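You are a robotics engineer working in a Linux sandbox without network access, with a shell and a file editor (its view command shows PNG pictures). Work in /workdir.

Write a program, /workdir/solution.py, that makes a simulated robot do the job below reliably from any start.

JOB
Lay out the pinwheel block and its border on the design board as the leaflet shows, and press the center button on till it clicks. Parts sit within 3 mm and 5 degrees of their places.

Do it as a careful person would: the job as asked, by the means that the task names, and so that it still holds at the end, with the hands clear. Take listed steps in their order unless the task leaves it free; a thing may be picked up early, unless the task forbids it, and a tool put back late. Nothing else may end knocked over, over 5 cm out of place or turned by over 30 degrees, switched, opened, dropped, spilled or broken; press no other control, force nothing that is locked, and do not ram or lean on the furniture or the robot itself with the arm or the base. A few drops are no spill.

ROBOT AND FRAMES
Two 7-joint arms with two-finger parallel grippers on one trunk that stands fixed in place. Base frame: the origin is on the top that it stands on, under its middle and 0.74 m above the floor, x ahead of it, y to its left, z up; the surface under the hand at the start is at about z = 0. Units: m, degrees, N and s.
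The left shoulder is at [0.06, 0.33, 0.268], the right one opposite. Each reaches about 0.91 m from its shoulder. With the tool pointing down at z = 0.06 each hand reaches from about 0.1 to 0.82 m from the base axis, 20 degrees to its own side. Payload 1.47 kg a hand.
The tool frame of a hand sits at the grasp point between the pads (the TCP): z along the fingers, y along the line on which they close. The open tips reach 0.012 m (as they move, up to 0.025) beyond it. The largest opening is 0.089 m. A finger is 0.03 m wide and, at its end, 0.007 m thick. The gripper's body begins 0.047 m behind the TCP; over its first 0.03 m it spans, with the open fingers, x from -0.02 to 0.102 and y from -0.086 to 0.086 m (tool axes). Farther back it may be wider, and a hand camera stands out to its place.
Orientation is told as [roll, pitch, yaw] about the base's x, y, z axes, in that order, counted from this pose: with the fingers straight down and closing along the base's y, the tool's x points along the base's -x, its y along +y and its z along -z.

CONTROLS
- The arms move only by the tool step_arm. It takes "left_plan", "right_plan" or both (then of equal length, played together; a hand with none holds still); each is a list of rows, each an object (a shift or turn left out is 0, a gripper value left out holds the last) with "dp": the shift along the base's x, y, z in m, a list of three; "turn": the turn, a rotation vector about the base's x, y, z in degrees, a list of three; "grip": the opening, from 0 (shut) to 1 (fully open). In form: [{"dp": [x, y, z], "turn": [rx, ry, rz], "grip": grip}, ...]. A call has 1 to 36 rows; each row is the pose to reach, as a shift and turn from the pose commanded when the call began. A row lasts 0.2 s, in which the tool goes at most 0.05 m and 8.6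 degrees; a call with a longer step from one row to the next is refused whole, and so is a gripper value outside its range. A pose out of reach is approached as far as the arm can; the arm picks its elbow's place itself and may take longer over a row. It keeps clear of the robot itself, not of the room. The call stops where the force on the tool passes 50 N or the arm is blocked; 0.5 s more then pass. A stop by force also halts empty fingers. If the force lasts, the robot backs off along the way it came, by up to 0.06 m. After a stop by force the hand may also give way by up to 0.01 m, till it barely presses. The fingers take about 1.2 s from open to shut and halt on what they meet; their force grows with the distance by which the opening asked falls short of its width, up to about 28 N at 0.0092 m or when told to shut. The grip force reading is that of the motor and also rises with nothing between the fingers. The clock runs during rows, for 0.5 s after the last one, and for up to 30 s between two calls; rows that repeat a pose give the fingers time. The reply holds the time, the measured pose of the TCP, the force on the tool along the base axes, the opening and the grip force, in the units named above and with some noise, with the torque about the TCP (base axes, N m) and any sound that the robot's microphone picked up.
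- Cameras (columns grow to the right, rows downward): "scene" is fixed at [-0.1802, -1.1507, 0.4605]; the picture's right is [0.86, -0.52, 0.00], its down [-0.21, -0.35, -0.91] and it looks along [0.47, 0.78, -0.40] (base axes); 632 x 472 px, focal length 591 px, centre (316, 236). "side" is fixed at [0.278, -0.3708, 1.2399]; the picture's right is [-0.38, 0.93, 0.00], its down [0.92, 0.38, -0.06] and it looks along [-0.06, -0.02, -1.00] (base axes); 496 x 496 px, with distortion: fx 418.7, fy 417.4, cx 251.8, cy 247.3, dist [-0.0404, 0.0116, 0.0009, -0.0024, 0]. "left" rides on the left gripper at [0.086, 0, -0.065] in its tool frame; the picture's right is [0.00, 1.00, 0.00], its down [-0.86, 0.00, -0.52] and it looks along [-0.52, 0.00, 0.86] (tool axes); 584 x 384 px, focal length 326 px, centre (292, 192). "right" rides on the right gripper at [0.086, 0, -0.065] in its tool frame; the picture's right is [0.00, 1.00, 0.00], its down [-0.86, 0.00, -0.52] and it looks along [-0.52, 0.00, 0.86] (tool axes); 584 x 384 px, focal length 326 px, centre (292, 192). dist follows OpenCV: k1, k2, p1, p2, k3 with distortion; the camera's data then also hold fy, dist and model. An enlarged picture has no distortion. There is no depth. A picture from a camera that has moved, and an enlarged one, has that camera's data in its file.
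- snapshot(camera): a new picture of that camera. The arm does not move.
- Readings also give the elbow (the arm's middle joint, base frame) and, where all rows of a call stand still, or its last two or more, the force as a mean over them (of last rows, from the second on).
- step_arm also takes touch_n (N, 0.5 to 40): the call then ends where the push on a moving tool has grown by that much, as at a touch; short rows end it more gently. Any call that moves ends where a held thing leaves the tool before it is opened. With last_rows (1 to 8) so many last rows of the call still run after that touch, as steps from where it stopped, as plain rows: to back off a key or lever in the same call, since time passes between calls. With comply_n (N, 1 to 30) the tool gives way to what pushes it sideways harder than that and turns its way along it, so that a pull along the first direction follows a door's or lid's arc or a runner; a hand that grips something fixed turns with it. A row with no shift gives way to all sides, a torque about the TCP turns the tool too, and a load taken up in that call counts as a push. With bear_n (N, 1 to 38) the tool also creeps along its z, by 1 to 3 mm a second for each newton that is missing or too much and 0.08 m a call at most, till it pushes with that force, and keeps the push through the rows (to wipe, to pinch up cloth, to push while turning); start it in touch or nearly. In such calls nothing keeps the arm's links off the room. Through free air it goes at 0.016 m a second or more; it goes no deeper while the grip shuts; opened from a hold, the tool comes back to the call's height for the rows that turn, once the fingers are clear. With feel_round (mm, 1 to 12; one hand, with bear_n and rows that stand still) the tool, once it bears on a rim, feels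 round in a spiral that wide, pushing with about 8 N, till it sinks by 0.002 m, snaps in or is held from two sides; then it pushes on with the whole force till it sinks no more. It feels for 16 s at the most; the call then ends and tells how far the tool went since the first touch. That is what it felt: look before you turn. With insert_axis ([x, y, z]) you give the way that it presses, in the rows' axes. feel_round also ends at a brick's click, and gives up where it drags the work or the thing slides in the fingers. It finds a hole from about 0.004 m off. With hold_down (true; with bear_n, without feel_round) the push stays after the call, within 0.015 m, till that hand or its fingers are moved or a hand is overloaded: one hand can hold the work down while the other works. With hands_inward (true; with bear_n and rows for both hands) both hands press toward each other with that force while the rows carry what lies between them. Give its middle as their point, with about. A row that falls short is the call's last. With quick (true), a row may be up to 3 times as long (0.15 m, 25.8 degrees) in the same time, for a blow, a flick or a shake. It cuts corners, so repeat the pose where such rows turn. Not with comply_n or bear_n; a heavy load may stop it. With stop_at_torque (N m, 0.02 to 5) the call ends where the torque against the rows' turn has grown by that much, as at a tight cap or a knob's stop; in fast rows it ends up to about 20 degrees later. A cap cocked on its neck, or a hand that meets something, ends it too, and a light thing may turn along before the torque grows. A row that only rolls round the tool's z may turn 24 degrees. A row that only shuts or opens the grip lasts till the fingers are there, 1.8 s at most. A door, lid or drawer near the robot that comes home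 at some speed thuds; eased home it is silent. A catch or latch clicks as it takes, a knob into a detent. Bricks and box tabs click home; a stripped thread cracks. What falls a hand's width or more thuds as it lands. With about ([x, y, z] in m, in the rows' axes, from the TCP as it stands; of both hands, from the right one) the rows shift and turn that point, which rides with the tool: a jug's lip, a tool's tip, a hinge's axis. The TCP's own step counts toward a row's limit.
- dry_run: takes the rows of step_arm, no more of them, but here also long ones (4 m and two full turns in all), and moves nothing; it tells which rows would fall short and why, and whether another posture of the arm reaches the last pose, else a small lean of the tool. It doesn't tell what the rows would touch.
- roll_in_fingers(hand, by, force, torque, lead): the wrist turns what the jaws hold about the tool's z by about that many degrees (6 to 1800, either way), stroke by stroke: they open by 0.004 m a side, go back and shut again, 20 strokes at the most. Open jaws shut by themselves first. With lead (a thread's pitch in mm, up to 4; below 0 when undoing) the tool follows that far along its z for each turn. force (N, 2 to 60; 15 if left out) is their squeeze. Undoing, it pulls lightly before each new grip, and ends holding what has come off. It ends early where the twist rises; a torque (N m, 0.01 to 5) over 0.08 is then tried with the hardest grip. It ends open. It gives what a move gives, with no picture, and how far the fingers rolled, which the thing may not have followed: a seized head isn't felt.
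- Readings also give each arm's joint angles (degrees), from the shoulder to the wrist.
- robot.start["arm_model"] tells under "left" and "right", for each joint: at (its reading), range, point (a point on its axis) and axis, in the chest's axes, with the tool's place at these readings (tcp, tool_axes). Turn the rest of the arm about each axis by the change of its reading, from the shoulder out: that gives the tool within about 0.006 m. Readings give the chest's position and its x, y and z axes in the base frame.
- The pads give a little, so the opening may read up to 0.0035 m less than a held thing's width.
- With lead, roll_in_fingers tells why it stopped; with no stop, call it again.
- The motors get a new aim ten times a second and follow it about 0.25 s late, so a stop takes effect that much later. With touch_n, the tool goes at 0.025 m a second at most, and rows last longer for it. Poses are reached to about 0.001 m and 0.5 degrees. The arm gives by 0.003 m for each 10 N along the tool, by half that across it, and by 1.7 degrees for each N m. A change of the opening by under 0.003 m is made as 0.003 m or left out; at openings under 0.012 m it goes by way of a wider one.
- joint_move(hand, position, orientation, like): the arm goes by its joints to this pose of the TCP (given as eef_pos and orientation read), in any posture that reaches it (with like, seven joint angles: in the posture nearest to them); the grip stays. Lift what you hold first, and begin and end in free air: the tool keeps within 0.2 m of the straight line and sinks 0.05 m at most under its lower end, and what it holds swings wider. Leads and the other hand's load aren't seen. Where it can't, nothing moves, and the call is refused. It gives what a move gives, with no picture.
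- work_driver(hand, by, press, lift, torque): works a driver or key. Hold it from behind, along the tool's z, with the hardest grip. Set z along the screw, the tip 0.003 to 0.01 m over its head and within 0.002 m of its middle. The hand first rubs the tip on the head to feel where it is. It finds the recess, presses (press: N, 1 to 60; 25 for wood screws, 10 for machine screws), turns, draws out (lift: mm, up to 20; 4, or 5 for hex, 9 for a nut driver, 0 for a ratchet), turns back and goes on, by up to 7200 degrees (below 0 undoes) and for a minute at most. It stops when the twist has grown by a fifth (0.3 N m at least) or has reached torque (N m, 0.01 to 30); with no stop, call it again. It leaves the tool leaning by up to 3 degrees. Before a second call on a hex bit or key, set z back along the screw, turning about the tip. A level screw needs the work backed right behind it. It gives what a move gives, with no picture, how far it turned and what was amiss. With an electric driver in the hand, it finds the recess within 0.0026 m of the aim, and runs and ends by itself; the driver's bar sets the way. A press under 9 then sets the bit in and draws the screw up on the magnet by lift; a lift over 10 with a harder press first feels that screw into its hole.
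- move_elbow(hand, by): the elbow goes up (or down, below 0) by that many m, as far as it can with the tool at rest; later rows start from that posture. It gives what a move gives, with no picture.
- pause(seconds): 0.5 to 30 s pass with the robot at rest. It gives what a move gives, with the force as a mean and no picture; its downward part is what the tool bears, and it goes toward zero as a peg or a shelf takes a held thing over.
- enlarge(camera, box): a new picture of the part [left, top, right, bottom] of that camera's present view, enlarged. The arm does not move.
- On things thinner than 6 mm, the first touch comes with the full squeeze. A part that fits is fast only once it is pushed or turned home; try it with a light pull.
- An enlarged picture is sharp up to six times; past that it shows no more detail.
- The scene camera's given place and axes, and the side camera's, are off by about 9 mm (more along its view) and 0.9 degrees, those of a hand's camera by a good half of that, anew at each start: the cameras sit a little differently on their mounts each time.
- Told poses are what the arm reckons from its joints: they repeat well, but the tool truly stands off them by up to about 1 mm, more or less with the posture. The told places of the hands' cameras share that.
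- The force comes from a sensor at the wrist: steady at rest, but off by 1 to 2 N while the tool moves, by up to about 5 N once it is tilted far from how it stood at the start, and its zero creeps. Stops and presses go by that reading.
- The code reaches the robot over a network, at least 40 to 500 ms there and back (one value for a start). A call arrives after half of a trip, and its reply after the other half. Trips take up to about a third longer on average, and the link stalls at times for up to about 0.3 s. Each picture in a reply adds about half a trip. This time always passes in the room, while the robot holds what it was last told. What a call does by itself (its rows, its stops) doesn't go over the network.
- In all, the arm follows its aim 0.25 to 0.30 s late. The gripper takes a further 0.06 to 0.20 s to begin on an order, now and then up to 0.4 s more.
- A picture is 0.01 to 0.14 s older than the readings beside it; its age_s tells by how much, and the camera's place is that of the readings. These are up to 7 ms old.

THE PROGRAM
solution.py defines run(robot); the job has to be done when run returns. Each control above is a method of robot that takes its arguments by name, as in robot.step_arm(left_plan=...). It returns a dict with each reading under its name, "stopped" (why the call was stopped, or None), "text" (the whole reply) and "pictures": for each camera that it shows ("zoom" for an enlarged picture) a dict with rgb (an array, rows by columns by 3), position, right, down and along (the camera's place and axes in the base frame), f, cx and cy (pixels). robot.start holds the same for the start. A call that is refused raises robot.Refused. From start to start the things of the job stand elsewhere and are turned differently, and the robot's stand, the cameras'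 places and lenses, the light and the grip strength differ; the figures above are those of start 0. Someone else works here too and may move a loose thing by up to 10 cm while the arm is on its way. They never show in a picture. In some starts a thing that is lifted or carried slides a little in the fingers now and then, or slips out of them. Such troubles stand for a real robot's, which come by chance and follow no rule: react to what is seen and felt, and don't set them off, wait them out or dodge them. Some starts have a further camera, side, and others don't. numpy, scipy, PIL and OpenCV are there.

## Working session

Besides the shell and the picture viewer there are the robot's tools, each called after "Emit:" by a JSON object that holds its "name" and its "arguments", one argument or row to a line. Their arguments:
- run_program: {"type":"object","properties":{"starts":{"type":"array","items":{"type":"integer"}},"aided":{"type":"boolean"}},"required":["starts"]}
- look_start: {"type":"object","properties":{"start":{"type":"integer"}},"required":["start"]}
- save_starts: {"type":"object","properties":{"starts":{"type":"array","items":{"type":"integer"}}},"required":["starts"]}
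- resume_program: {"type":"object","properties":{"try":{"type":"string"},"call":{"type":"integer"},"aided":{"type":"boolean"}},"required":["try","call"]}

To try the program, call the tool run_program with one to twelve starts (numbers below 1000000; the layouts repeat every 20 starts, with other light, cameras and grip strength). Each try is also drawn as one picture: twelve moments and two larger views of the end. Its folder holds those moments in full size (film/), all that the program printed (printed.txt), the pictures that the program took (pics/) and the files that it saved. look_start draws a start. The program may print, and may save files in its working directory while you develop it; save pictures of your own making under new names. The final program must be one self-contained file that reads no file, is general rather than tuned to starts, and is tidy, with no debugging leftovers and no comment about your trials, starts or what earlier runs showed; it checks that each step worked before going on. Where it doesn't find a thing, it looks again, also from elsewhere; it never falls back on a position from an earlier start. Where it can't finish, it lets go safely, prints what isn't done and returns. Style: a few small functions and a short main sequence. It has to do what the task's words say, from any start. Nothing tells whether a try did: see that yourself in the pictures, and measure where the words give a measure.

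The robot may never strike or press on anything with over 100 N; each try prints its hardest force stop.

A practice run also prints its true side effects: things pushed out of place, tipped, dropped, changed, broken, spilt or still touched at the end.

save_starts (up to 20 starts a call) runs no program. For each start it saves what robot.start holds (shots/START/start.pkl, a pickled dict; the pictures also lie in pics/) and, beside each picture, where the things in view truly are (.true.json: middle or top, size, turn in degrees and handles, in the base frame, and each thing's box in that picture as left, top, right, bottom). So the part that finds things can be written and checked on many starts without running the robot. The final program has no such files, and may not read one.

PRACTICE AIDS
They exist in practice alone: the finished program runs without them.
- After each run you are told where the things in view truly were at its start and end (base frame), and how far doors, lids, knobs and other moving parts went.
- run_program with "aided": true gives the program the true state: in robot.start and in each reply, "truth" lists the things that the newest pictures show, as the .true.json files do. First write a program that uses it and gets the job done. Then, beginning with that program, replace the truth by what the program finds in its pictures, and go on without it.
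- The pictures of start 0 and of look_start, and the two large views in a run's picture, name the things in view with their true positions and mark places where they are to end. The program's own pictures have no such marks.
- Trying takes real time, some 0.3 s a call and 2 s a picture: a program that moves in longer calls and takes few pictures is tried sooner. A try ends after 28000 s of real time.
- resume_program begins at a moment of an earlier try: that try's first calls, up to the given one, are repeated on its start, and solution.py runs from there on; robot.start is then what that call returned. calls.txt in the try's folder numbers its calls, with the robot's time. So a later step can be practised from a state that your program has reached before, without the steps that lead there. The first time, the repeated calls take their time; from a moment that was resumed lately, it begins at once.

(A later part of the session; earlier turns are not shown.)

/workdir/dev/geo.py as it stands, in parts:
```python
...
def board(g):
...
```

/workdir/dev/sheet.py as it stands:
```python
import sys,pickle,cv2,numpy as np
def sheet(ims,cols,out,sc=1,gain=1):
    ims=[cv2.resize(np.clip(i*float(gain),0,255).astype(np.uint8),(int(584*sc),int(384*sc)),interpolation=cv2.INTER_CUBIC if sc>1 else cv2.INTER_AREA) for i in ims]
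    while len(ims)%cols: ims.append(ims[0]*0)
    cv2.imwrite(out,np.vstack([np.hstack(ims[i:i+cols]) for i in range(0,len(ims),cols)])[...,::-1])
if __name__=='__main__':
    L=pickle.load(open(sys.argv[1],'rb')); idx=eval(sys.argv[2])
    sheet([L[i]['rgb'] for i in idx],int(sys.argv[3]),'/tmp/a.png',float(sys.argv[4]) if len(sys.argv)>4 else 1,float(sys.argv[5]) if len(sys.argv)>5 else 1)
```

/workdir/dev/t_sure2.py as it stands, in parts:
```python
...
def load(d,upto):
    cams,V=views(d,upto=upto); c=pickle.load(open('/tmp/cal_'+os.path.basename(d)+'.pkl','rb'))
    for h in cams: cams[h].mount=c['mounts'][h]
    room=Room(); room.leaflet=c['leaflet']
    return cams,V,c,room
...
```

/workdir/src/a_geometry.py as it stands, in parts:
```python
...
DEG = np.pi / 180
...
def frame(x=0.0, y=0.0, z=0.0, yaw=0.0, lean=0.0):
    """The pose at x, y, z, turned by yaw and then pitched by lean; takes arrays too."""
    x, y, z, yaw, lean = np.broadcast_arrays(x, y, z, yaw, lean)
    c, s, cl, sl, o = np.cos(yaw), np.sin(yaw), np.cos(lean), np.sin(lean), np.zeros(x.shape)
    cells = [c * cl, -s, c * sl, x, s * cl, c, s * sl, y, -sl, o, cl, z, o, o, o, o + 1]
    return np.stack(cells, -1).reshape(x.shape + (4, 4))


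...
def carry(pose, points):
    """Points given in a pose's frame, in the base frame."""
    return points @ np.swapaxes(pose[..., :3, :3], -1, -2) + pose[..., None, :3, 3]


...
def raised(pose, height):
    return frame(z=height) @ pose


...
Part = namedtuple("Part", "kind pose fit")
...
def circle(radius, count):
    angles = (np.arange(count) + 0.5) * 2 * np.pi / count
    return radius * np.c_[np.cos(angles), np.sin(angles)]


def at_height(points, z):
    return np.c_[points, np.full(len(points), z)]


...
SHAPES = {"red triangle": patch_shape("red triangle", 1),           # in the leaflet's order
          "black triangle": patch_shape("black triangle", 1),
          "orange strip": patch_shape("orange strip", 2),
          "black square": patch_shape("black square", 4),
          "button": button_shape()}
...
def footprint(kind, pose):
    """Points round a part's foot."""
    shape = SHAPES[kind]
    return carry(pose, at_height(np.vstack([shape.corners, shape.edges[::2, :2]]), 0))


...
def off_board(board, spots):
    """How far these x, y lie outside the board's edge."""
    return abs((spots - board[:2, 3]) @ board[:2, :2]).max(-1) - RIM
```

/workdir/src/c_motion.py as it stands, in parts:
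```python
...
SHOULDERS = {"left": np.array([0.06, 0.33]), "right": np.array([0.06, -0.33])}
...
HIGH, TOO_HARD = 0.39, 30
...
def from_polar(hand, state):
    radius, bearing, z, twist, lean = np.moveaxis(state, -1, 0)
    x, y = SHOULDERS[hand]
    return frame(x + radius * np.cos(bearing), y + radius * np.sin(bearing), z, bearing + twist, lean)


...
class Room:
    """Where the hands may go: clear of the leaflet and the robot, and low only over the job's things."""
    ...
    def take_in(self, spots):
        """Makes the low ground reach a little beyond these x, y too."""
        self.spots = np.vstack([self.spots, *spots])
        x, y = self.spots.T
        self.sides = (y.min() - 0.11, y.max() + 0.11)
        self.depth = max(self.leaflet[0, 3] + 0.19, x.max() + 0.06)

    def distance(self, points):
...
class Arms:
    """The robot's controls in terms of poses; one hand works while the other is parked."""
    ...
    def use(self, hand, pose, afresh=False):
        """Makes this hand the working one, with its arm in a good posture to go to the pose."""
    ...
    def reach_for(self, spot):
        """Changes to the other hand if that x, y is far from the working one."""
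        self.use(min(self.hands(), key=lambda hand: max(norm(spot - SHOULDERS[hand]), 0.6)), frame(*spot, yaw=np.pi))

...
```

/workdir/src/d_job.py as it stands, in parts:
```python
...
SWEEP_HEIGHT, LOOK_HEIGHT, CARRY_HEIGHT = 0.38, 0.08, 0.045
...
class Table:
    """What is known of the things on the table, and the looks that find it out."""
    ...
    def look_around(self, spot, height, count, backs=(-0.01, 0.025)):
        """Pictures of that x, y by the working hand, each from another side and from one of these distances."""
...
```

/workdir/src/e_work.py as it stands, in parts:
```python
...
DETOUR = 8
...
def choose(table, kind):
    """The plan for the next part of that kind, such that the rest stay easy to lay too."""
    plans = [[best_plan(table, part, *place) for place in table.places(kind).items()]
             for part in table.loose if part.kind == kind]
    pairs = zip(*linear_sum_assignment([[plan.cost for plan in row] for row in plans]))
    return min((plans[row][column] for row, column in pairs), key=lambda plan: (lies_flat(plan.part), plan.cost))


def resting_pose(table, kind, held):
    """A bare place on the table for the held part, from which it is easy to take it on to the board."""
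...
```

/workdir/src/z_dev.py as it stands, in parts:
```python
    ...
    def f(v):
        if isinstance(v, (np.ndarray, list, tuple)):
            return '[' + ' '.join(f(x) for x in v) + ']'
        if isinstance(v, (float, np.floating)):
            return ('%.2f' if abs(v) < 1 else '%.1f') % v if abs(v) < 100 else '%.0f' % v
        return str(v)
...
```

```bash
cd /workdir && cat runs/032_start6/dev.txt | cut -c1-220 | head -120
```

```text
 -1   swing left None [1.5 0.02 -0.20 -2.4 0.60 -3.4] [-75 -19 -3 109 -1 89 -137] 6.3
 -1   swing right None [0.53 0.50 0.20 -3.5 1.7 -1.7] [-35 -19 0 110 0 89 -35] 9.6
 -1   J right [0.37 -36.4 0.38 217 0.10] [-35 -19 0 111 0 87 -36] [0.02 -0.30 0.56]
  0   J right [0.33 -15.8 0.38 286 0.10] [-13 -27 -1 117 0 89 -105] [-0.03 -0.31 0.55]
  1   J right [0.41 38.1 0.38 232 0.20] [-3 -16 34 105 9 88 -60] [0.02 -0.30 0.56]
  2   J right [0.35 36.8 0.38 143 0.00] [-20 -34 39 114 21 93 14] [-0.05 -0.25 0.53]
  3   J right [0.45 47.7 0.38 302 0.10] [13 -6 31 98 3 87 -125] [0.06 -0.30 0.56]
  4   swing right None [-1.3 -0.32 -0.10 2.6 2.4 1.4] [-76 -19 -3 109 -1 89 -121] 35.2
  4   swing left None [-0.27 0.30 0.10 1.7 -1.7 0.00] [-35 -19 0 110 0 89 -36] 38.8
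  4   J left [0.37 36.2 0.38 144 -0.10] [-35 -19 0 111 0 88 -35] [0.02 0.30 0.56]
  5   J left [0.33 15.7 0.38 74.4 -0.30] [-7 -27 -5 117 -3 89 -102] [-0.03 0.32 0.55]
  6   J left [0.41 -38.0 0.38 128 -0.10] [4 -15 28 105 7 87 -58] [0.03 0.31 0.56]
  7   J left [0.35 -36.8 0.38 217 0.10] [-10 -30 33 114 16 91 19] [-0.05 0.28 0.54]
  8   J left [0.45 -47.7 0.38 57.4 -0.00] [24 -5 22 97 2 87 -124] [0.07 0.30 0.56]
  9   J left [0.66 -66.5 0.12 322 0.20] [53 45 20 71 -15 66 149] [0.19 0.12 0.44]
 10   J left [0.68 -62.7 0.12 288 -11.9] [40 49 29 69 -12 62 110] [0.23 0.15 0.42]
 11   J left [0.69 -67.1 0.12 307 -12.1] [45 47 28 73 -12 56 130] [0.21 0.14 0.43]
 12   J left [0.45 -67.1 0.39 307 -0.00] [37 -5 28 95 2 89 125] [0.06 0.30 0.56]
 12   swing left None [-0.35 0.52 -0.40 -2.3 -3.1 -1.6] [-79 -19 0 109 0 89 126] 85.8
 12   swing right None [-0.30 0.25 0.20 -1.2 -1.3 -0.76] [-1 -19 0 110 0 89 -139] 88.2
 12   J right [0.24 2.0 0.12 268 0.10] [-6 -39 10 169 8 49 -94] [-0.08 -0.30 0.53]
 13   J right [0.30 -11.7 0.12 147 -0.00] [-41 -27 31 159 19 46 18] [0.01 -0.25 0.55]
 14   J right [0.23 -6.3 0.12 51.2 0.20] [-44 -53 42 168 38 62 99] [-0.07 -0.15 0.47]
 15 survey [304 -342] -4.4 [0.48 -0.29] 17 [0.78 0.91 0.94] 0
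 15 red triangle 3 right 0.39 [0.35 -0.09 -0.00] [0.38 39.2 51.7 0.00] [0.27 -13.7 99.3 -0.00] 102
 15   J right [0.38 39.2 0.12 51.8 0.10] [-40 -31 77 142 40 52 98] [-0.02 -0.20 0.52]
 16  look [-0.04 -0.52] 1.00
 17  held [1.2 -0.16] 0.10 0.97 [0.39 -0.79 -36.4] 14.7 [11.6 -12.4 -24.4 180 [70.0 74.0 23.0]]
 17   J right [0.27 -13.9 0.08 99.6 -0.00] [-52 -30 44 165 32 41 57] [0.02 -0.22 0.54]
 18  sight [-0.02 0.02] 0.06 0.94 0.50 0.94 [10.8 -13.2 -24.3 180 [70.0 74.0 23.0]]
 18   board [-0.08 -0.30] -0.04 0.93
 18   STOP stopped in row 5 (right hand): the force on the tool changed by as much as was asked; the commanded pose now lies on the row's line, as far along as the tool got
 18  sink [0.52 0.07 -0.26] 0.30
 19   board [0.31 0.63] 0.14 0.89
 19  sits red triangle 3 0.56 0.85
 19 red triangle 0 right 0.59 [0.40 -0.03 -0.00] [0.46 41.8 100 -0.00] [0.30 1.9 53.8 -0.00] 133
 19   J right [0.46 41.9 0.12 100 -0.00] [-70 -17 109 128 23 47 62] [0.07 -0.21 0.54]
 20  look [-1.0 -2.4] 1.0
 21  held [0.45 0.74] 0.02 1.00 [-0.07 -0.28 -36.5] 14.7 [5.9 14.5 -24.5 300 [70.0 74.0 23.0]]
 21   J right [0.30 2.0 0.08 53.9 0.10] [-50 -30 58 160 38 43 97] [0.02 -0.20 0.53]
 22  sight [0.03 -0.03] 0.02 0.99 0.02 0.99 [6.2 14.9 -25.3 300 [70.0 74.0 23.0]]
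 22   board [-0.01 -0.52] -0.15 0.92
 22   STOP stopped in row 5 (right hand): the force on the tool changed by as much as was asked; the commanded pose now lies on the row's line, as far along as the tool got
 22  sink [-0.04 0.18 0.12] 0.20
 23   board [-0.03 0.44] 0.02 0.96
 23  sits red triangle 0 0.75 0.90
 23 red triangle 1 right 1.2 [0.25 -0.09 -0.00] [0.31 51.6 45.4 8.0] [0.23 11.0 44.6 8.0] 157
 23   J right [0.31 51.4 0.12 45.6 8.1] [-15 -47 69 150 42 63 102] [-0.12 -0.23 0.48]
 24  look [0.60 0.05] 1.0
 25  held [1.3 0.39] 0.15 1.0 [2.7 -0.96 -38.2] 14.7 [-13.2 5.4 -28.4 30.0 [70.0 74.0 23.0]]
 25   J right [0.23 11.1 0.08 44.4 7.8] [-35 -50 60 167 43 59 106] [-0.08 -0.17 0.48]
 26  sight [-0.01 -0.02] -0.01 1.0 0.15 1.0 [-13.6 5.3 -28.7 30.4 [70.0 74.0 23.0]]
 26   board [-0.32 -0.43] 0.06 0.91
 26   STOP stopped in row 5 (right hand): the force on the tool changed by as much as was asked; the commanded pose now lies on the row's line, as far along as the tool got
 26  sink [0.38 0.25 0.12] 0.10
 27   board [0.18 0.30] -0.03 0.92
 27  sits red triangle 1 0.56 0.95
 27 red triangle 2 right 18.0 [0.07 -0.21 -0.00] [0.13 86.3 167 -26.0] 180
 27   J right [0.13 86.4 0.12 167 -26.2] [50 -44 32 166 20 81 -12] [-0.07 -0.45 0.51]
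 28  look [-0.52 -2.2] 1.00
 28 TROUBLE the fingers missed the red triangle 
 28   J right [0.17 83.6 0.12 172 -12.1] [53 -52 31 170 24 72 -14] [-0.08 -0.48 0.48]
 29 TROUBLE there is no clear way for the arm 
 29   J right [0.17 84.1 0.12 171 -12.1] [53 -52 31 169 24 72 -14] [-0.08 -0.48 0.48]
 30 TROUBLE there is no clear way for the arm 
 30   J right [0.17 84.1 0.12 171 -12.1] [53 -52 31 169 24 72 -14] [-0.08 -0.48 0.48]
 31 TROUBLE there is no clear way for the arm 
 31   J right [0.17 83.7 0.12 172 -12.1] [53 -52 31 170 24 72 -14] [-0.08 -0.48 0.48]
 32 TROUBLE there is no clear way for the arm 
 32   J right [0.17 83.7 0.12 172 -12.1] [53 -52 31 170 24 72 -14] [-0.08 -0.48 0.48]
 33 TROUBLE there is no clear way for the arm 
 33   J right [0.17 83.8 0.12 171 -11.7] [53 -53 31 170 24 72 -14] [-0.09 -0.48 0.48]
 34 TROUBLE there is no clear way for the arm 
 34   J right [0.17 83.8 0.12 171 -11.7] [53 -53 31 170 24 72 -14] [-0.09 -0.48 0.48]
 35 TROUBLE there is no clear way for the arm 
 35   J right [0.17 83.8 0.12 171 -11.7] [53 -53 31 170 24 72 -14] [-0.09 -0.48 0.48]
 36 TROUBLE there is no clear way for the arm 
 36   J right [0.17 83.8 0.12 171 -11.7] [53 -53 31 170 24 72 -14] [-0.09 -0.48 0.48]
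 37 TROUBLE there is no clear way for the arm 
 37   J right [0.17 83.8 0.12 171 -11.7] [53 -53 31 170 24 72 -14] [-0.09 -0.48 0.48]
 38 TROUBLE there is no clear way for the arm 
 38   J right [0.17 83.8 0.12 171 -12.2] [52 -52 31 169 24 72 -14] [-0.09 -0.48 0.48]
 39 TROUBLE there is no clear way for the arm 
 39   J right [0.17 83.8 0.12 171 -12.2] [52 -52 31 169 24 72 -14] [-0.09 -0.48 0.48]
 40 TROUBLE there is no clear way for the arm 
 40   J right [0.17 83.8 0.12 171 -12.2] [52 -52 31 169 24 72 -14] [-0.09 -0.48 0.48]
 41 TROUBLE there is no clear way for the arm 
 41   J right [0.17 83.8 0.12 171 -11.7] [53 -53 31 170 24 72 -14] [-0.09 -0.48 0.48]
 42 TROUBLE there is no clear way for the arm 
 42   J right [0.17 83.8 0.12 171 -11.7] [53 -53 31 170 24 72 -14] [-0.09 -0.48 0.48]
 43 TROUBLE there is no clear way for the arm 
 43   J right [0.17 83.8 0.12 171 -11.7] [53 -53 31 170 24 72 -14] [-0.09 -0.48 0.48]
 44 TROUBLE there is no clear way for the arm 
 44   J right [0.17 83.8 0.12 171 -12.2] [52 -52 31 169 24 72 -14] [-0.09 -0.48 0.48]
 45 TROUBLE there is no clear way for the arm 
 45   J right [0.17 83.8 0.12 171 -12.2] [52 -52 31 169 24 72 -14] [-0.09 -0.48 0.48]
 46 TROUBLE there is no clear way for the arm 
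 46   J right [0.17 83.8 0.12 171 -12.2] [52 -52 31 169 24 72 -14] [-0.09 -0.48 0.48]
 47 TROUBLE there is no clear way for the arm 
 47   J right [0.17 83.8 0.12 171 -11.9] [53 -52 31 170 24 72 -14] [-0.09 -0.48 0.48]
 48 TROUBLE there is no clear way for the arm 
 48   J right [0.17 83.8 0.12 171 -11.9] [53 -52 31 170 24 72 -14] [-0.09 -0.48 0.48]
 49 TROUBLE there is no clear way for the arm 
 49   J right [0.17 83.8 0.12 171 -12.2] [52 -52 31 169 24 72 -14] [-0.09 -0.48 0.48]
 50 TROUBLE there is no clear way for the arm 
 50   J right [0.17 83.8 0.12 171 -12.2] [52 -52 31 169 24 72 -14] [-0.09 -0.48 0.48]
 51 TROUBLE there is no clear way for the arm 
 51   J right [0.17 83.8 0.12 171 -11.7] [53 -53 31 170 24 72 -14] [-0.09 -0.48 0.48]
 52 TROUBLE there is no clear way for the arm 
 52   J right [0.17 83.8 0.12 171 -11.7] [53 -52 31 170 24 72 -14] [-0.09 -0.48 0.48]
 53 TROUBLE there is no clear way for the arm 
 53   J right [0.17 83.8 0.12 171 -11.7] [53 -52 31 170 24 72 -14] [-0.09 -0.48 0.48]
 54 TROUBLE there is no clear way for the arm 
 54   J right [0.17 83.8 0.12 172 -12.2] [53 -52 31 169 24 72 -15] [-0.08 -0.48 0.48]
 55 TROUBLE there is no clear way for the arm 
 55   J right [0.17 83.8 0.12 172 -12.2] [53 -52 31 169 24 72 -15] [-0.08 -0.48 0.48]
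 56 TROUBLE there is no clear way for the arm 
 56   J right [0.17 83.8 0.12 171 -12.0] [53 -52 31 170 24 72 -14] [-0.09 -0.48 0.48]
 57 TROUBLE there is no clear way for the arm 
 57   J right [0.32 83.8 0.39 171 -0.10] [41 -34 27 116 15 94 -8] [-0.05 -0.40 0.54]
```

View /workdir/runs/032_start6/film.png

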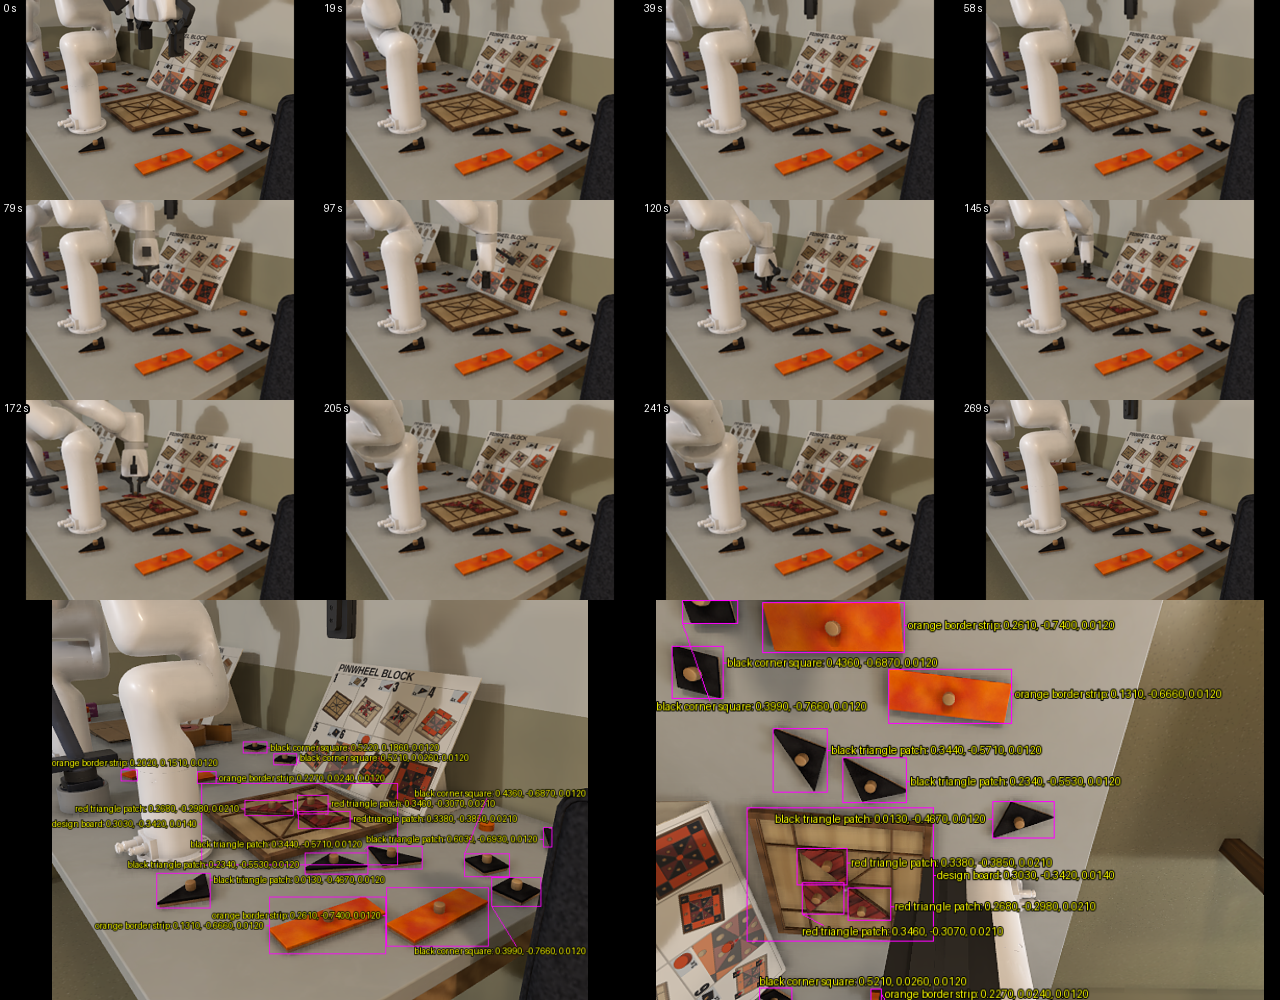

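```bash
cd /workdir && grep -n "" runs/032_start6/calls.txt | sed -n '84,112p' | cut -c1-420; grep -n "missed" runs/0[23]*/dev.txt | head -40; cat dev/pics.py
```

```text
84:84 140.8 s step_arm
85:85 142.2 s step_arm
86:86 143.3 s pause
87:87 143.4 s snapshot
88:88 144.7 s step_arm
89:89 148.1 s step_arm
90:90 149.2 s pause
91:91 149.3 s snapshot
92:92 150.5 s step_arm
93:93 152.1 s step_arm
94:94 153.2 s pause
95:95 154.4 s step_arm
96:96 155.6 s step_arm
97:97 156.7 s pause
98:98 156.8 s snapshot
99:99 160.0 s step_arm
100:100 161.1 s pause
101:101 161.2 s snapshot
102:102 162.7 s step_arm
103:103 164.5 s step_arm
104:104 165.9 s step_arm
105:105 167.0 s pause
106:106 167.1 s snapshot
107:107 169.1 s step_arm
108:108 171.2 s step_arm
109:109 172.3 s pause
110:110 172.4 s snapshot
111:111 173.9 s step_arm
112:112 175.5 s step_arm
runs/020_start25/dev.txt:261:105 TROUBLE the fingers missed the black square
runs/020_start25/dev.txt:268:108 TROUBLE the fingers missed the black square
runs/020_start27/dev.txt:42: 20 TROUBLE the fingers missed the red triangle
runs/021_start15/dev.txt:69: 30 TROUBLE the fingers missed the red triangle
runs/022_start16/dev.txt:559:174 TROUBLE the fingers missed the button
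runs/024_start23/dev.txt:38: 20 TROUBLE the fingers missed the red triangle
runs/024_start26/dev.txt:399:237 TROUBLE the fingers missed the orange strip
runs/027_start32/dev.txt:42: 20 TROUBLE the fingers missed the red triangle
runs/027_start34/dev.txt:219: 72 TROUBLE the fingers missed the orange strip
runs/027_start46/dev.txt:28: 16 TROUBLE the fingers missed the red triangle
runs/028_start15/dev.txt:361:110 TROUBLE the fingers missed the black square
runs/029_start16/dev.txt:146: 53 TROUBLE the fingers missed the black triangle 
runs/031_start117/dev.txt:60: 24 TROUBLE the fingers missed the red triangle 
runs/031_start117/dev.txt:136: 51 TROUBLE the fingers missed the black triangle 
runs/032_start6/dev.txt:61: 28 TROUBLE the fingers missed the red triangle 
import sys,glob,cv2,numpy as np
sys.path.insert(0,'dev')
from sheet import sheet
d=sys.argv[1]; F=sorted((f for f in glob.glob(d+'/pics/*.png') if not f.split('/')[-1].startswith('000')),key=lambda f:int(f.split('/')[-1].split('_')[0]))
idx=eval(sys.argv[2]); ims=[]
for i in idx:
    f=F[i]; im=cv2.imread(f)[...,::-1].copy(); im=np.clip(im*(float(sys.argv[5]) if len(sys.argv)>5 else 1.2),0,255).astype(np.uint8); cv2.putText(im,'%d %s'%(i%len(F),f.split('/')[-1][:-4]),(5,375),0,0.7,(0,255,255),2); ims.append(im)
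sheet(ims,int(sys.argv[3]),'/tmp/a.png',float(sys.argv[4]) if len(sys.argv)>4 else 1)
```

```bash
cd /workdir && for d in runs/007_start6 runs/024_start26 runs/027_start46; do echo $d; grep -n -A8 "red triangle [0-9] right [0-9.]* \[0.0[0-9] -0.2" $d/dev.txt | cut -c1-200; done; python3 dev/pics.py runs/032_start6 "[28,29,30]" 2 1.3
```

```text
runs/007_start6
runs/024_start26
279:187 red triangle 2 right 18.3 [0.06 -0.21 -0.00] [0.13 87.3 167 -26.0] 1131
280-187   J right [0.13 87.4 0.12 167 -25.9] [52 -45 31 167 20 81 -11] [-0.07 -0.45 0.51]
281-188  look [-0.49 2.3] 1.00
282-189  held [-1.3 -0.31] 0.13 0.84 [-6.4 -1.6 -40.6] 14.7 None
283-189   J right [0.28 55.4 0.08 169 -25.9] [24 -1 28 143 4 63 5] [0.09 -0.29 0.56]
284-189  aside [0.21 -0.11] -0.08
285-189 red triangle 2 right 3.3 [0.21 -0.11 0.00] [0.27 56.8 318 -8.0] [0.20 -9.7 186 -8.0] 1157
286-189   J right [0.27 56.7 0.12 318 -7.9] [62 -37 -3 170 -11 41 -127] [-0.00 -0.45 0.53]
287-190  look [1.3 0.10] 1.00
runs/027_start46
88: 34 red triangle 2 right 17.8 [0.07 -0.21 -0.00] [0.13 86.2 167 -26.0] 238
89- 34   J right [0.13 86.9 0.12 167 -26.1] [73 -39 8 168 7 77 1] [0.01 -0.47 0.53]
90- 35  look [0.19 0.98] 1.00
91- 36  held [0.21 -0.94] -0.38 0.91 [-6.5 0.97 -40.6] 14.8 None
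92- 36   J right [0.28 70.2 0.08 170 -25.9] [61 0 6 142 3 63 5] [0.08 -0.28 0.56]
93- 36   STOP stopped in row 14 (right hand): the force on the tool changed by as much as was asked; the commanded pose now lies on the row's line, as far along as the tool got
94- 36  aside [0.15 -0.08] -0.02
95- 36 red triangle 2 right 2.9 [0.15 -0.08 0.00] [0.27 71.1 304 -8.0] [0.20 -10.0 171 -8.0] 263
96- 36   J right [0.27 71.1 0.12 304 -8.1] [84 -36 -10 168 -18 44 -106] [0.06 -0.46 0.54]grep: runs/007_start6/dev.txt: No such file or directory
```

```bash
cd /workdir && sed -n '112,140p' runs/032_start6/calls.txt | cut -c1-420; head -5 runs/032_start6/calls.txt; for f in runs/020_start27 runs/021_start15 runs/024_start23 runs/027_start32 runs/027_start46 runs/031_start117; do echo $f; grep -B5 -A6 "missed the red" $f/dev.txt | cut -c1-230; done
```

```text
112 175.5 s step_arm
113 176.6 s pause
114 177.6 s step_arm
115 178.8 s step_arm
116 179.9 s pause
117 180.0 s snapshot
118 183.8 s step_arm
119 187.2 s step_arm
120 188.3 s pause
121 188.4 s snapshot
122 189.8 s step_arm
123 191.6 s step_arm
124 193.0 s step_arm
125 194.0 s step_arm
126 195.2 s step_arm
127 196.5 s step_arm
128 197.6 s pause
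129 197.7 s snapshot
130 198.9 s step_arm
131 199.9 s pause
132 200.0 s snapshot
133 201.2 s step_arm
134 202.3 s pause
135 202.4 s snapshot
136 203.6 s step_arm
137 204.6 s pause
138 204.7 s snapshot
139 205.9 s step_arm
140 207.0 s pause
1 1.2 s step_arm
2 2.6 s step_arm
3 6.3 s joint_move
4 9.6 s joint_move
5 10.7 s step_arm
runs/020_start27
 19   board [0.11 -0.24] 0.04 0.95
 19  sits red triangle 1 0.75 0.82
 19 red triangle 0 left 0.33 [0.40 0.22 -0.00] [0.35 -18.6 252 -0.00] [0.42 -51.0 234 -0.00] 162
 19   J left [0.35 -18.5 0.12 252 -0.10] [13 -11 5 150 1 41 70] [0.05 0.33 0.57]
 20  look [-1.7 -1.2] 0.99
 20 TROUBLE the fingers missed the red triangle
 20   J left [0.32 -7.9 0.12 293 0.20] [0 -19 8 155 4 43 110] [0.01 0.32 0.56]
 21   J left [0.37 -19.3 0.12 169 0.20] [18 -8 1 146 0 42 -10] [0.07 0.33 0.57]
 22   J left [0.33 -29.6 0.12 74.5 -0.00] [27 -17 2 154 1 43 -106] [0.02 0.35 0.56]
 23   fallen [339 226 3.0] [0.95] 0.91 0.81 [339 226 0.87] 1.7
 23 red triangle 0 left 0.25 [0.34 0.23 -0.00] [0.30 -20.4 79.0 0.00] [0.42 -51.0 54.5 0.00] 192
 23   J left [0.30 -20.3 0.12 79.0 0.10] [21 -24 -1 160 0 43 -100] [-0.01 0.36 0.56]
runs/021_start15
 29   board [-0.03 0.11] 0.01 0.94
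 29  sits red triangle 0 0.56 0.86
 29 red triangle 2 left 2.1 [0.24 0.24 -0.00] [0.20 -27.3 170 -8.0] [0.41 -60.4 105 -8.0] 195
 29   J left [0.20 -27.4 0.12 170 -7.7] [25 -42 3 170 1 59 -10] [-0.08 0.40 0.52]
 30  look [1.1 0.62] 1.00
 30 TROUBLE the fingers missed the red triangle
 30   J left [0.22 -22.7 0.12 218 0.10] [17 -48 6 173 6 54 33] [-0.12 0.38 0.50]
 31   J left [0.22 -40.4 0.12 115 -12.2] [46 -40 4 168 -8 58 -51] [-0.05 0.43 0.53]
 32   J left [0.21 -13.2 0.12 253 -11.9] [6 -44 -3 171 9 58 58] [-0.11 0.35 0.51]
 33   fallen [141 224 0.00] [0.86] 0.93 0.93 [141 224 0.53] 1.0
 33 red triangle 2 left 12.7 [0.14 0.22 -0.00] [0.14 -52.8 174 -21.0] [0.41 -61.1 106 -21.0] 222
 33   J left [0.14 -52.7 0.12 174 -21.0] [47 -43 8 169 3 74 -8] [-0.06 0.45 0.52]
runs/024_start23
 19   board [0.26 -0.26] -0.02 0.94
 19  sits red triangle 3 0.47 0.93
 19 red triangle 0 right 0.76 [0.29 0.19 -0.00] [0.57 66.2 80.7 0.00] [0.43 40.8 51.6 0.00] 126
 19   J right [0.57 66.2 0.12 80.6 -0.10] [48 27 20 101 -11 53 106] [0.16 -0.19 0.51]
 20  look [-2.7 -0.08] 0.98
 20 TROUBLE the fingers missed the red triangle
 20   J right [0.56 66.6 0.12 159 -0.10] [39 26 31 104 -16 54 32] [0.18 -0.20 0.51]
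 21   J right [0.57 65.2 0.12 295 -0.20] [25 34 47 99 -29 58 -95] [0.22 -0.21 0.49]
 22   J right [0.55 64.5 0.12 40.6 0.10] [32 26 36 106 -18 53 151] [0.19 -0.21 0.51]
 23   fallen [316 122 0.00] 0.97 0.99 0.86 [314 124 0.92] 0.92
 23   fallen [430 182 9.0] 0.87 0.64 1.0 [435 183 9.1] 0.82
 23   fallen [169 164 0.00] 0.86 0.90 0.92 [167 163 -0.56] 1.4
runs/027_start32
 19   board [0.23 -0.09] -0.04 0.95
 19  sits red triangle 1 0.56 0.91
 19 red triangle 0 left 0.35 [0.46 0.25 -0.00] [0.41 -11.8 263 0.00] [0.42 -40.1 233 -0.00] 153
 19   J left [0.40 -12.0 0.12 263 -0.10] [10 -2 1 139 0 42 83] [0.10 0.32 0.56]
 20  look [-0.42 -0.58] 1.0
 20 TROUBLE the fingers missed the red triangle
 20   J left [0.43 -11.2 0.12 191 0.20] [15 1 -4 134 0 43 11] [0.12 0.32 0.56]
 21   J left [0.39 -14.7 0.12 59.5 0.20] [18 -5 -3 142 0 42 -120] [0.09 0.32 0.56]
 22   J left [0.39 -9.2 0.12 309 0.30] [2 -5 7 142 0 43 128] [0.08 0.32 0.56]
 23   fallen [475 298 0.00] 0.99 0.98 0.99 [476 297 0.07] 0.37
 23 red triangle 0 left 0.29 [0.48 0.30 -0.00] [0.42 -4.5 318 0.00] [0.42 -40.1 293 -0.00] 188
 23   J left [0.42 -4.5 0.12 317 0.20] [0 0 5 137 0 43 137] [0.11 0.33 0.56]
runs/027_start46
 14   J right [0.23 -6.1 0.12 51.2 0.20] [-45 -54 44 168 39 63 98] [-0.07 -0.15 0.47]
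 15 survey [304 -342] -4.2 [0.48 -0.29] 16 [0.90 0.95 0.95] 0
 15 red triangle 3 right 0.39 [0.35 -0.09 -0.00] [0.38 39.1 52.0 -0.00] [0.27 -13.6 99.4 -0.00] 102
 15   J right [0.38 39.3 0.12 51.7 -0.10] [-41 -34 78 141 43 54 95] [-0.03 -0.19 0.51]
 16  look [-0.02 0.07] 1.00
 16 TROUBLE the fingers missed the red triangle
 16   J right [0.38 39.2 0.39 52.0 0.10] [-33 -35 49 106 26 96 102] [-0.03 -0.22 0.53]
 16   swing right None [0.53 0.15 0.20 -1.7 -1.7 1.7] [37 -19 1 109 0 89 38] 127
 16   J right [0.37 39.0 0.12 186 -0.10] [42 -9 -3 146 0 42 -6] [0.07 -0.33 0.57]
 17   J right [0.36 41.8 0.12 318 -0.10] [66 -12 -25 148 -7 42 -132] [0.07 -0.35 0.56]
 18   J right [0.38 35.5 0.12 99.5 -0.10] [28 -6 7 143 1 43 79] [0.07 -0.32 0.57]
 19   fallen [382 -153 3.0] 0.97 0.99 1.0 [382 -152 0.47] 0.73
runs/031_start117
 24   J left [0.33 -27.5 0.08 297 -0.20] [-23 -19 54 156 25 37 98] [0.02 0.26 0.56]
 24   STOP stopped in row 14 (left hand): the force on the tool changed by as much as was asked; the commanded pose now lies on the row's line, as far along as the tool got
 24  aside [0.35 0.18] -0.60
 24 red triangle 3 left 8.5 [0.15 0.15 0.04] [0.20 -67.5 205 -2.4] 206
 24   J left [0.21 -62.9 0.16 200 -25.9] [24 -29 30 151 16 81 -1] [-0.04 0.35 0.55]
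 24 TROUBLE the fingers missed the red triangle 
 24   J left [0.22 -66.8 0.12 157 -0.00] [46 -49 24 172 22 56 -40] [-0.09 0.45 0.49]
 25   J left [0.21 -50.7 0.12 246 -11.9] [12 -45 30 167 33 66 31] [-0.12 0.34 0.50]
 26   J left [0.21 -67.5 0.12 128 -11.9] [46 -46 33 168 15 61 -59] [-0.09 0.44 0.50]
 27   fallen [231 182 0.00] 0.91 0.96 0.93 [230 181 0.66] 1.5
 27   fallen [83.9 200 0.00] 0.83 0.85 0.94 [82.4 200 0.39] 1.6
 27 red triangle 0 left 0.55 [0.35 0.18 0.00] [0.33 -27.5 132 -0.00] [0.43 -52.7 43.5 0.00] 234
```

View /tmp/a.png

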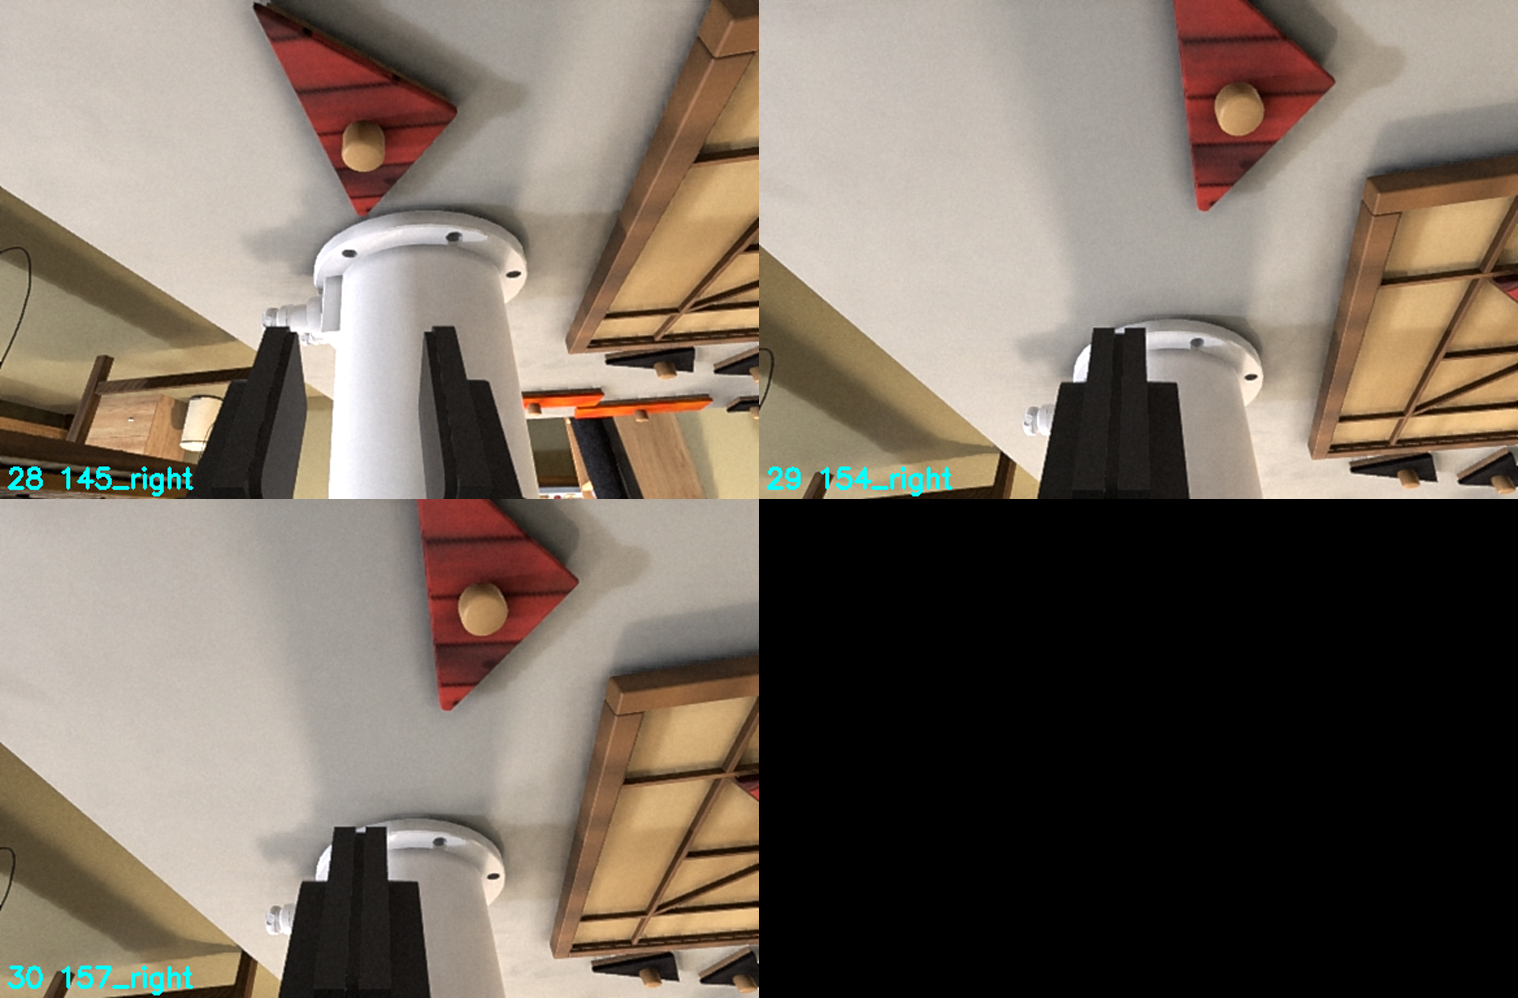

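```bash
cd /workdir && cat dev/t_rest.py | head -40; cat > dev/t_fuzz.py <<'EOF'
exec(open('/workdir/dev/lib.py').read())
import os,collections
from multiprocessing import Pool
class Fake(Arms):
    def __init__(s,room):
        s.room=room; s.hand='right'; s.clicked=False; s.worst=0
        s.aims={h:from_polar(h,np.array([0.37,np.sign(SHOULDERS[h][1])*80*DEG,HIGH,np.pi,0])) for h in SHOULDERS}
        s.reply={h+'_joint angles':[0]*7 for h in SHOULDERS}
    def measured(s,h): return s.aims[h]
    def go(s,poses,opening=None):
        s.aims[s.hand]=poses[-1]
    def call(s,control,**k):
        if control=='joint_move': s.aims[s.hand]=frame(*k['position'],k['orientation'][2]*DEG); s.reply.update(stopped=None,time_s=0)
    def look(s): return s.pose
    def travel(s,*a,**k):
        s.reply.update({s.hand+'_elbow':0}); return Arms.travel(s,*a,**k)
def work(seed):
    rng=np.random.default_rng(seed); F=sorted(glob.glob('/tmp/cal_*.pkl')); c=pickle.load(open(F[seed%len(F)],'rb'))
    room=Room(); room.leaflet=c['leaflet']; arms=Fake(room); t=Table(arms); t.board=c['board']; t.stale=False
    kind=list(SHAPES)[rng.integers(5)]
    while True:
        y0=t.board[1,3]
        spot=np.array([rng.uniform(0.0,0.68),y0+rng.uniform(-0.58,0.58)]) if rng.random()<0.5 else SHOULDERS[('left','right')[rng.integers(2)]]+rng.uniform(0.09,0.2)*circle(1,36)[rng.integers(36)]
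        pose=frame(*spot,0,rng.uniform(0,7)); P=footprint(kind,pose)
        if abs(spot[1]-y0)<0.58 and abs(spot[1])<0.8 and spot[0]>0 and off_board(t.board,P[:,:2]).min()>0 and room.distance(P).min()>0.0: break
    room.take_in([spot,t.board[:2,3]+(0,0.45),t.board[:2,3]-(0,0.45)]); part=Part(kind,pose,1); t.loose=[part]; out=[]
    def tr(name,f):
        try: f()
        except Trouble as e: out.append((name,str(e))); return False
        return True
    plan=choose(t,kind)
    def take():
        arms.use(plan.hand,part.pose@plan.grip); arms.travel(raised(part.pose@plan.grip,LOOK_HEIGHT))
    if tr('take',take):
        keep=arms.pose
        for h in (0.12,0.24):
            tr('look%.2f'%h,lambda:(arms.reach_for(spot),t.look_around(spot,h,3)))
        room.failures={h:[] for h in SHOULDERS}
        arms.hand=plan.hand; held=inv(plan.grip); arms.aims[arms.hand]=raised(part.pose@plan.grip,CARRY_HEIGHT); t.loose=[]
        goal=plan.goal if plan.goal is not None else resting_pose(t,kind,held)
        tr('carry',lambda:arms.travel(raised(goal,CARRY_HEIGHT-goal[2,3])@inv(held),load=carry(held,at_height(SHAPES[kind].corners,0))))
    return seed,kind,spot,plan.cost,out
if __name__=='__main__':
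    n=collections.Counter()
    with Pool(2) as p:
        for seed,kind,spot,cost,out in p.imap(work,range(int(sys.argv[1]))):
            for o in out: n[o]+=1
            if out or cost>TOO_HARD+DETOUR: print(seed,kind,spot,'%.0f'%cost,[o[0] for o in out],flush=True)
    print(n)
EOF
time OMP_NUM_THREADS=1 timeout 560 python3 dev/t_fuzz.py 300
```

```text
exec(open('/workdir/dev/lib.py').read())
import os
class FA: pass
done=set()
for d in sorted(glob.glob('/workdir/runs/02[2-7]_start*')):
    s=int(d.split('start')[-1])%20
    if s in done or not os.path.exists(d+'/open.txt') or len(glob.glob(d+'/pics/*.png'))<40: continue
    done.add(s)
    cams,V=views(d,upto=16); b=calibrate(V[:10],find_board(V[:10]),1)
    arms=FA(); arms.room=Room(); t=Table(arms); t.board=b; arms.room.leaflet=find_leaflet(V[:10],b); t.note_loose(V[:10]); t.stale=False
    arms.room.take_in(np.array([b[:2,3]]+[p.pose[:2,3] for p in t.loose]))
    allp=list(t.loose); out=[]; own=[]; t0=time.time()
    arms.hand='left'; arms.measured=lambda h: from_polar(h,np.array([0.37,0,0.2,np.pi,0]))
    for p in allp:
        if p.kind!='red triangle': continue
        t.loose=allp; t.stale=False
        pl=best_plan(t,p,*list(t.places(p.kind).items())[len(out)//2%4])
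        t.loose=[q for q in allp if q is not p]; arms.hand=pl.hand; arms.pose=raised((pl.goal if pl.goal is not None else p.pose)@pl.grip,0.045)
        own.append(int(t.clearance(p.kind,p.pose[None])[0]*1e3))
        for t.stale in (False,True):
            g=resting_pose(t,p.kind,inv(pl.grip)); t.stale=False
            out.append('%d/%.0f/%d'%(t.clearance(p.kind,g[None])[0]*1e3,work_strain(arms.room,pl.hand,g@pl.grip),off_board(b,g[:2,3])*1e3))
    print(s,len(allp),own,' '.join(out),'%.1fs'%((time.time()-t0)/8),flush=True)
1 orange strip [ 0.1  -0.43] 40 ['look0.24']
12 black square [0.09 0.44] 60 ['look0.12', 'look0.24']
17 black square [0.04 0.24] 45 []
18 button [0.05 0.17] 8 ['look0.12']
25 orange strip [ 0.15 -0.34] 51 []
29 button [0.02 0.48] 14 ['look0.12', 'carry']
32 button [0.03 0.46] 33 ['look0.12', 'carry']
33 button [0.01 0.23] 19 ['carry']
55 button [ 0.09 -0.44] 40 ['look0.12', 'look0.24']
56 black triangle [0.02 0.17] 8 ['look0.12']
59 black square [ 0.09 -0.43] 73 ['look0.12', 'look0.24']
61 orange strip [0.05 0.17] 8 ['look0.12']
69 red triangle [ 0.1  -0.47] 16 ['look0.12']
77 red triangle [ 0.14 -0.41] 17 ['look0.24']
78 black square [0.12 0.46] 13 ['look0.12']
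80 button [0.02 0.18] 10 ['look0.12']
93 button [ 0.05 -0.19] 12 ['look0.12']
95 orange strip [0.06 0.46] 54 ['look0.12', 'carry']
102 orange strip [0.01 0.5 ] 5 ['look0.12']
110 orange strip [ 0.02 -0.49] 8 ['look0.12', 'carry']
123 red triangle [0.05 0.48] 29 ['look0.12', 'carry']
130 black square [ 0.01 -0.18] 7 ['look0.12']
134 black square [ 0.1 -0.5] 8 ['look0.12']
143 button [0.02 0.19] 11 ['look0.12']
159 button [ 0.09 -0.46] 29 ['look0.12']
161 button [0.05 0.45] 81 ['look0.12', 'look0.24', 'carry']
172 black triangle [0.07 0.24] 42 []
184 black triangle [ 0.05 -0.17] 7 ['look0.12']
188 orange strip [0.01 0.15] 11 ['look0.12']
201 black triangle [ 0.07 -0.47] 32 ['look0.12']
214 red triangle [0.03 0.48] 19 ['look0.12', 'carry']
227 orange strip [0.04 0.5 ] 11 ['look0.12']
235 black square [ 0.05 -0.46] 48 ['look0.12', 'carry']
238 black square [ 0.05 -0.17] 8 ['look0.12']
250 black triangle [0.11 0.43] 58 ['look0.24']
253 orange strip [ 0.1  -0.49] 10 ['look0.12']
255 red triangle [ 0.02 -0.43] 41 ['look0.24', 'carry']
258 orange strip [0.1 0.5] 7 ['look0.12']
271 button [0.05 0.21] 17 ['look0.12']
278 orange strip [ 0.13 -0.49] 6 ['look0.12']
280 black triangle [ 0.04 -0.5 ] 8 ['look0.12']
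287 button [ 0.15 -0.31] 43 []
294 red triangle [ 0.05 -0.49] 17 ['look0.12', 'carry']
Counter({('look0.12', 'there is no clear way for the arm'): 34, ('carry', 'there is no clear way for the arm'): 11, ('look0.24', 'there is no clear way for the arm'): 8})
real	1m33.597s
user	2m45.729s
sys	0m8.059s
```

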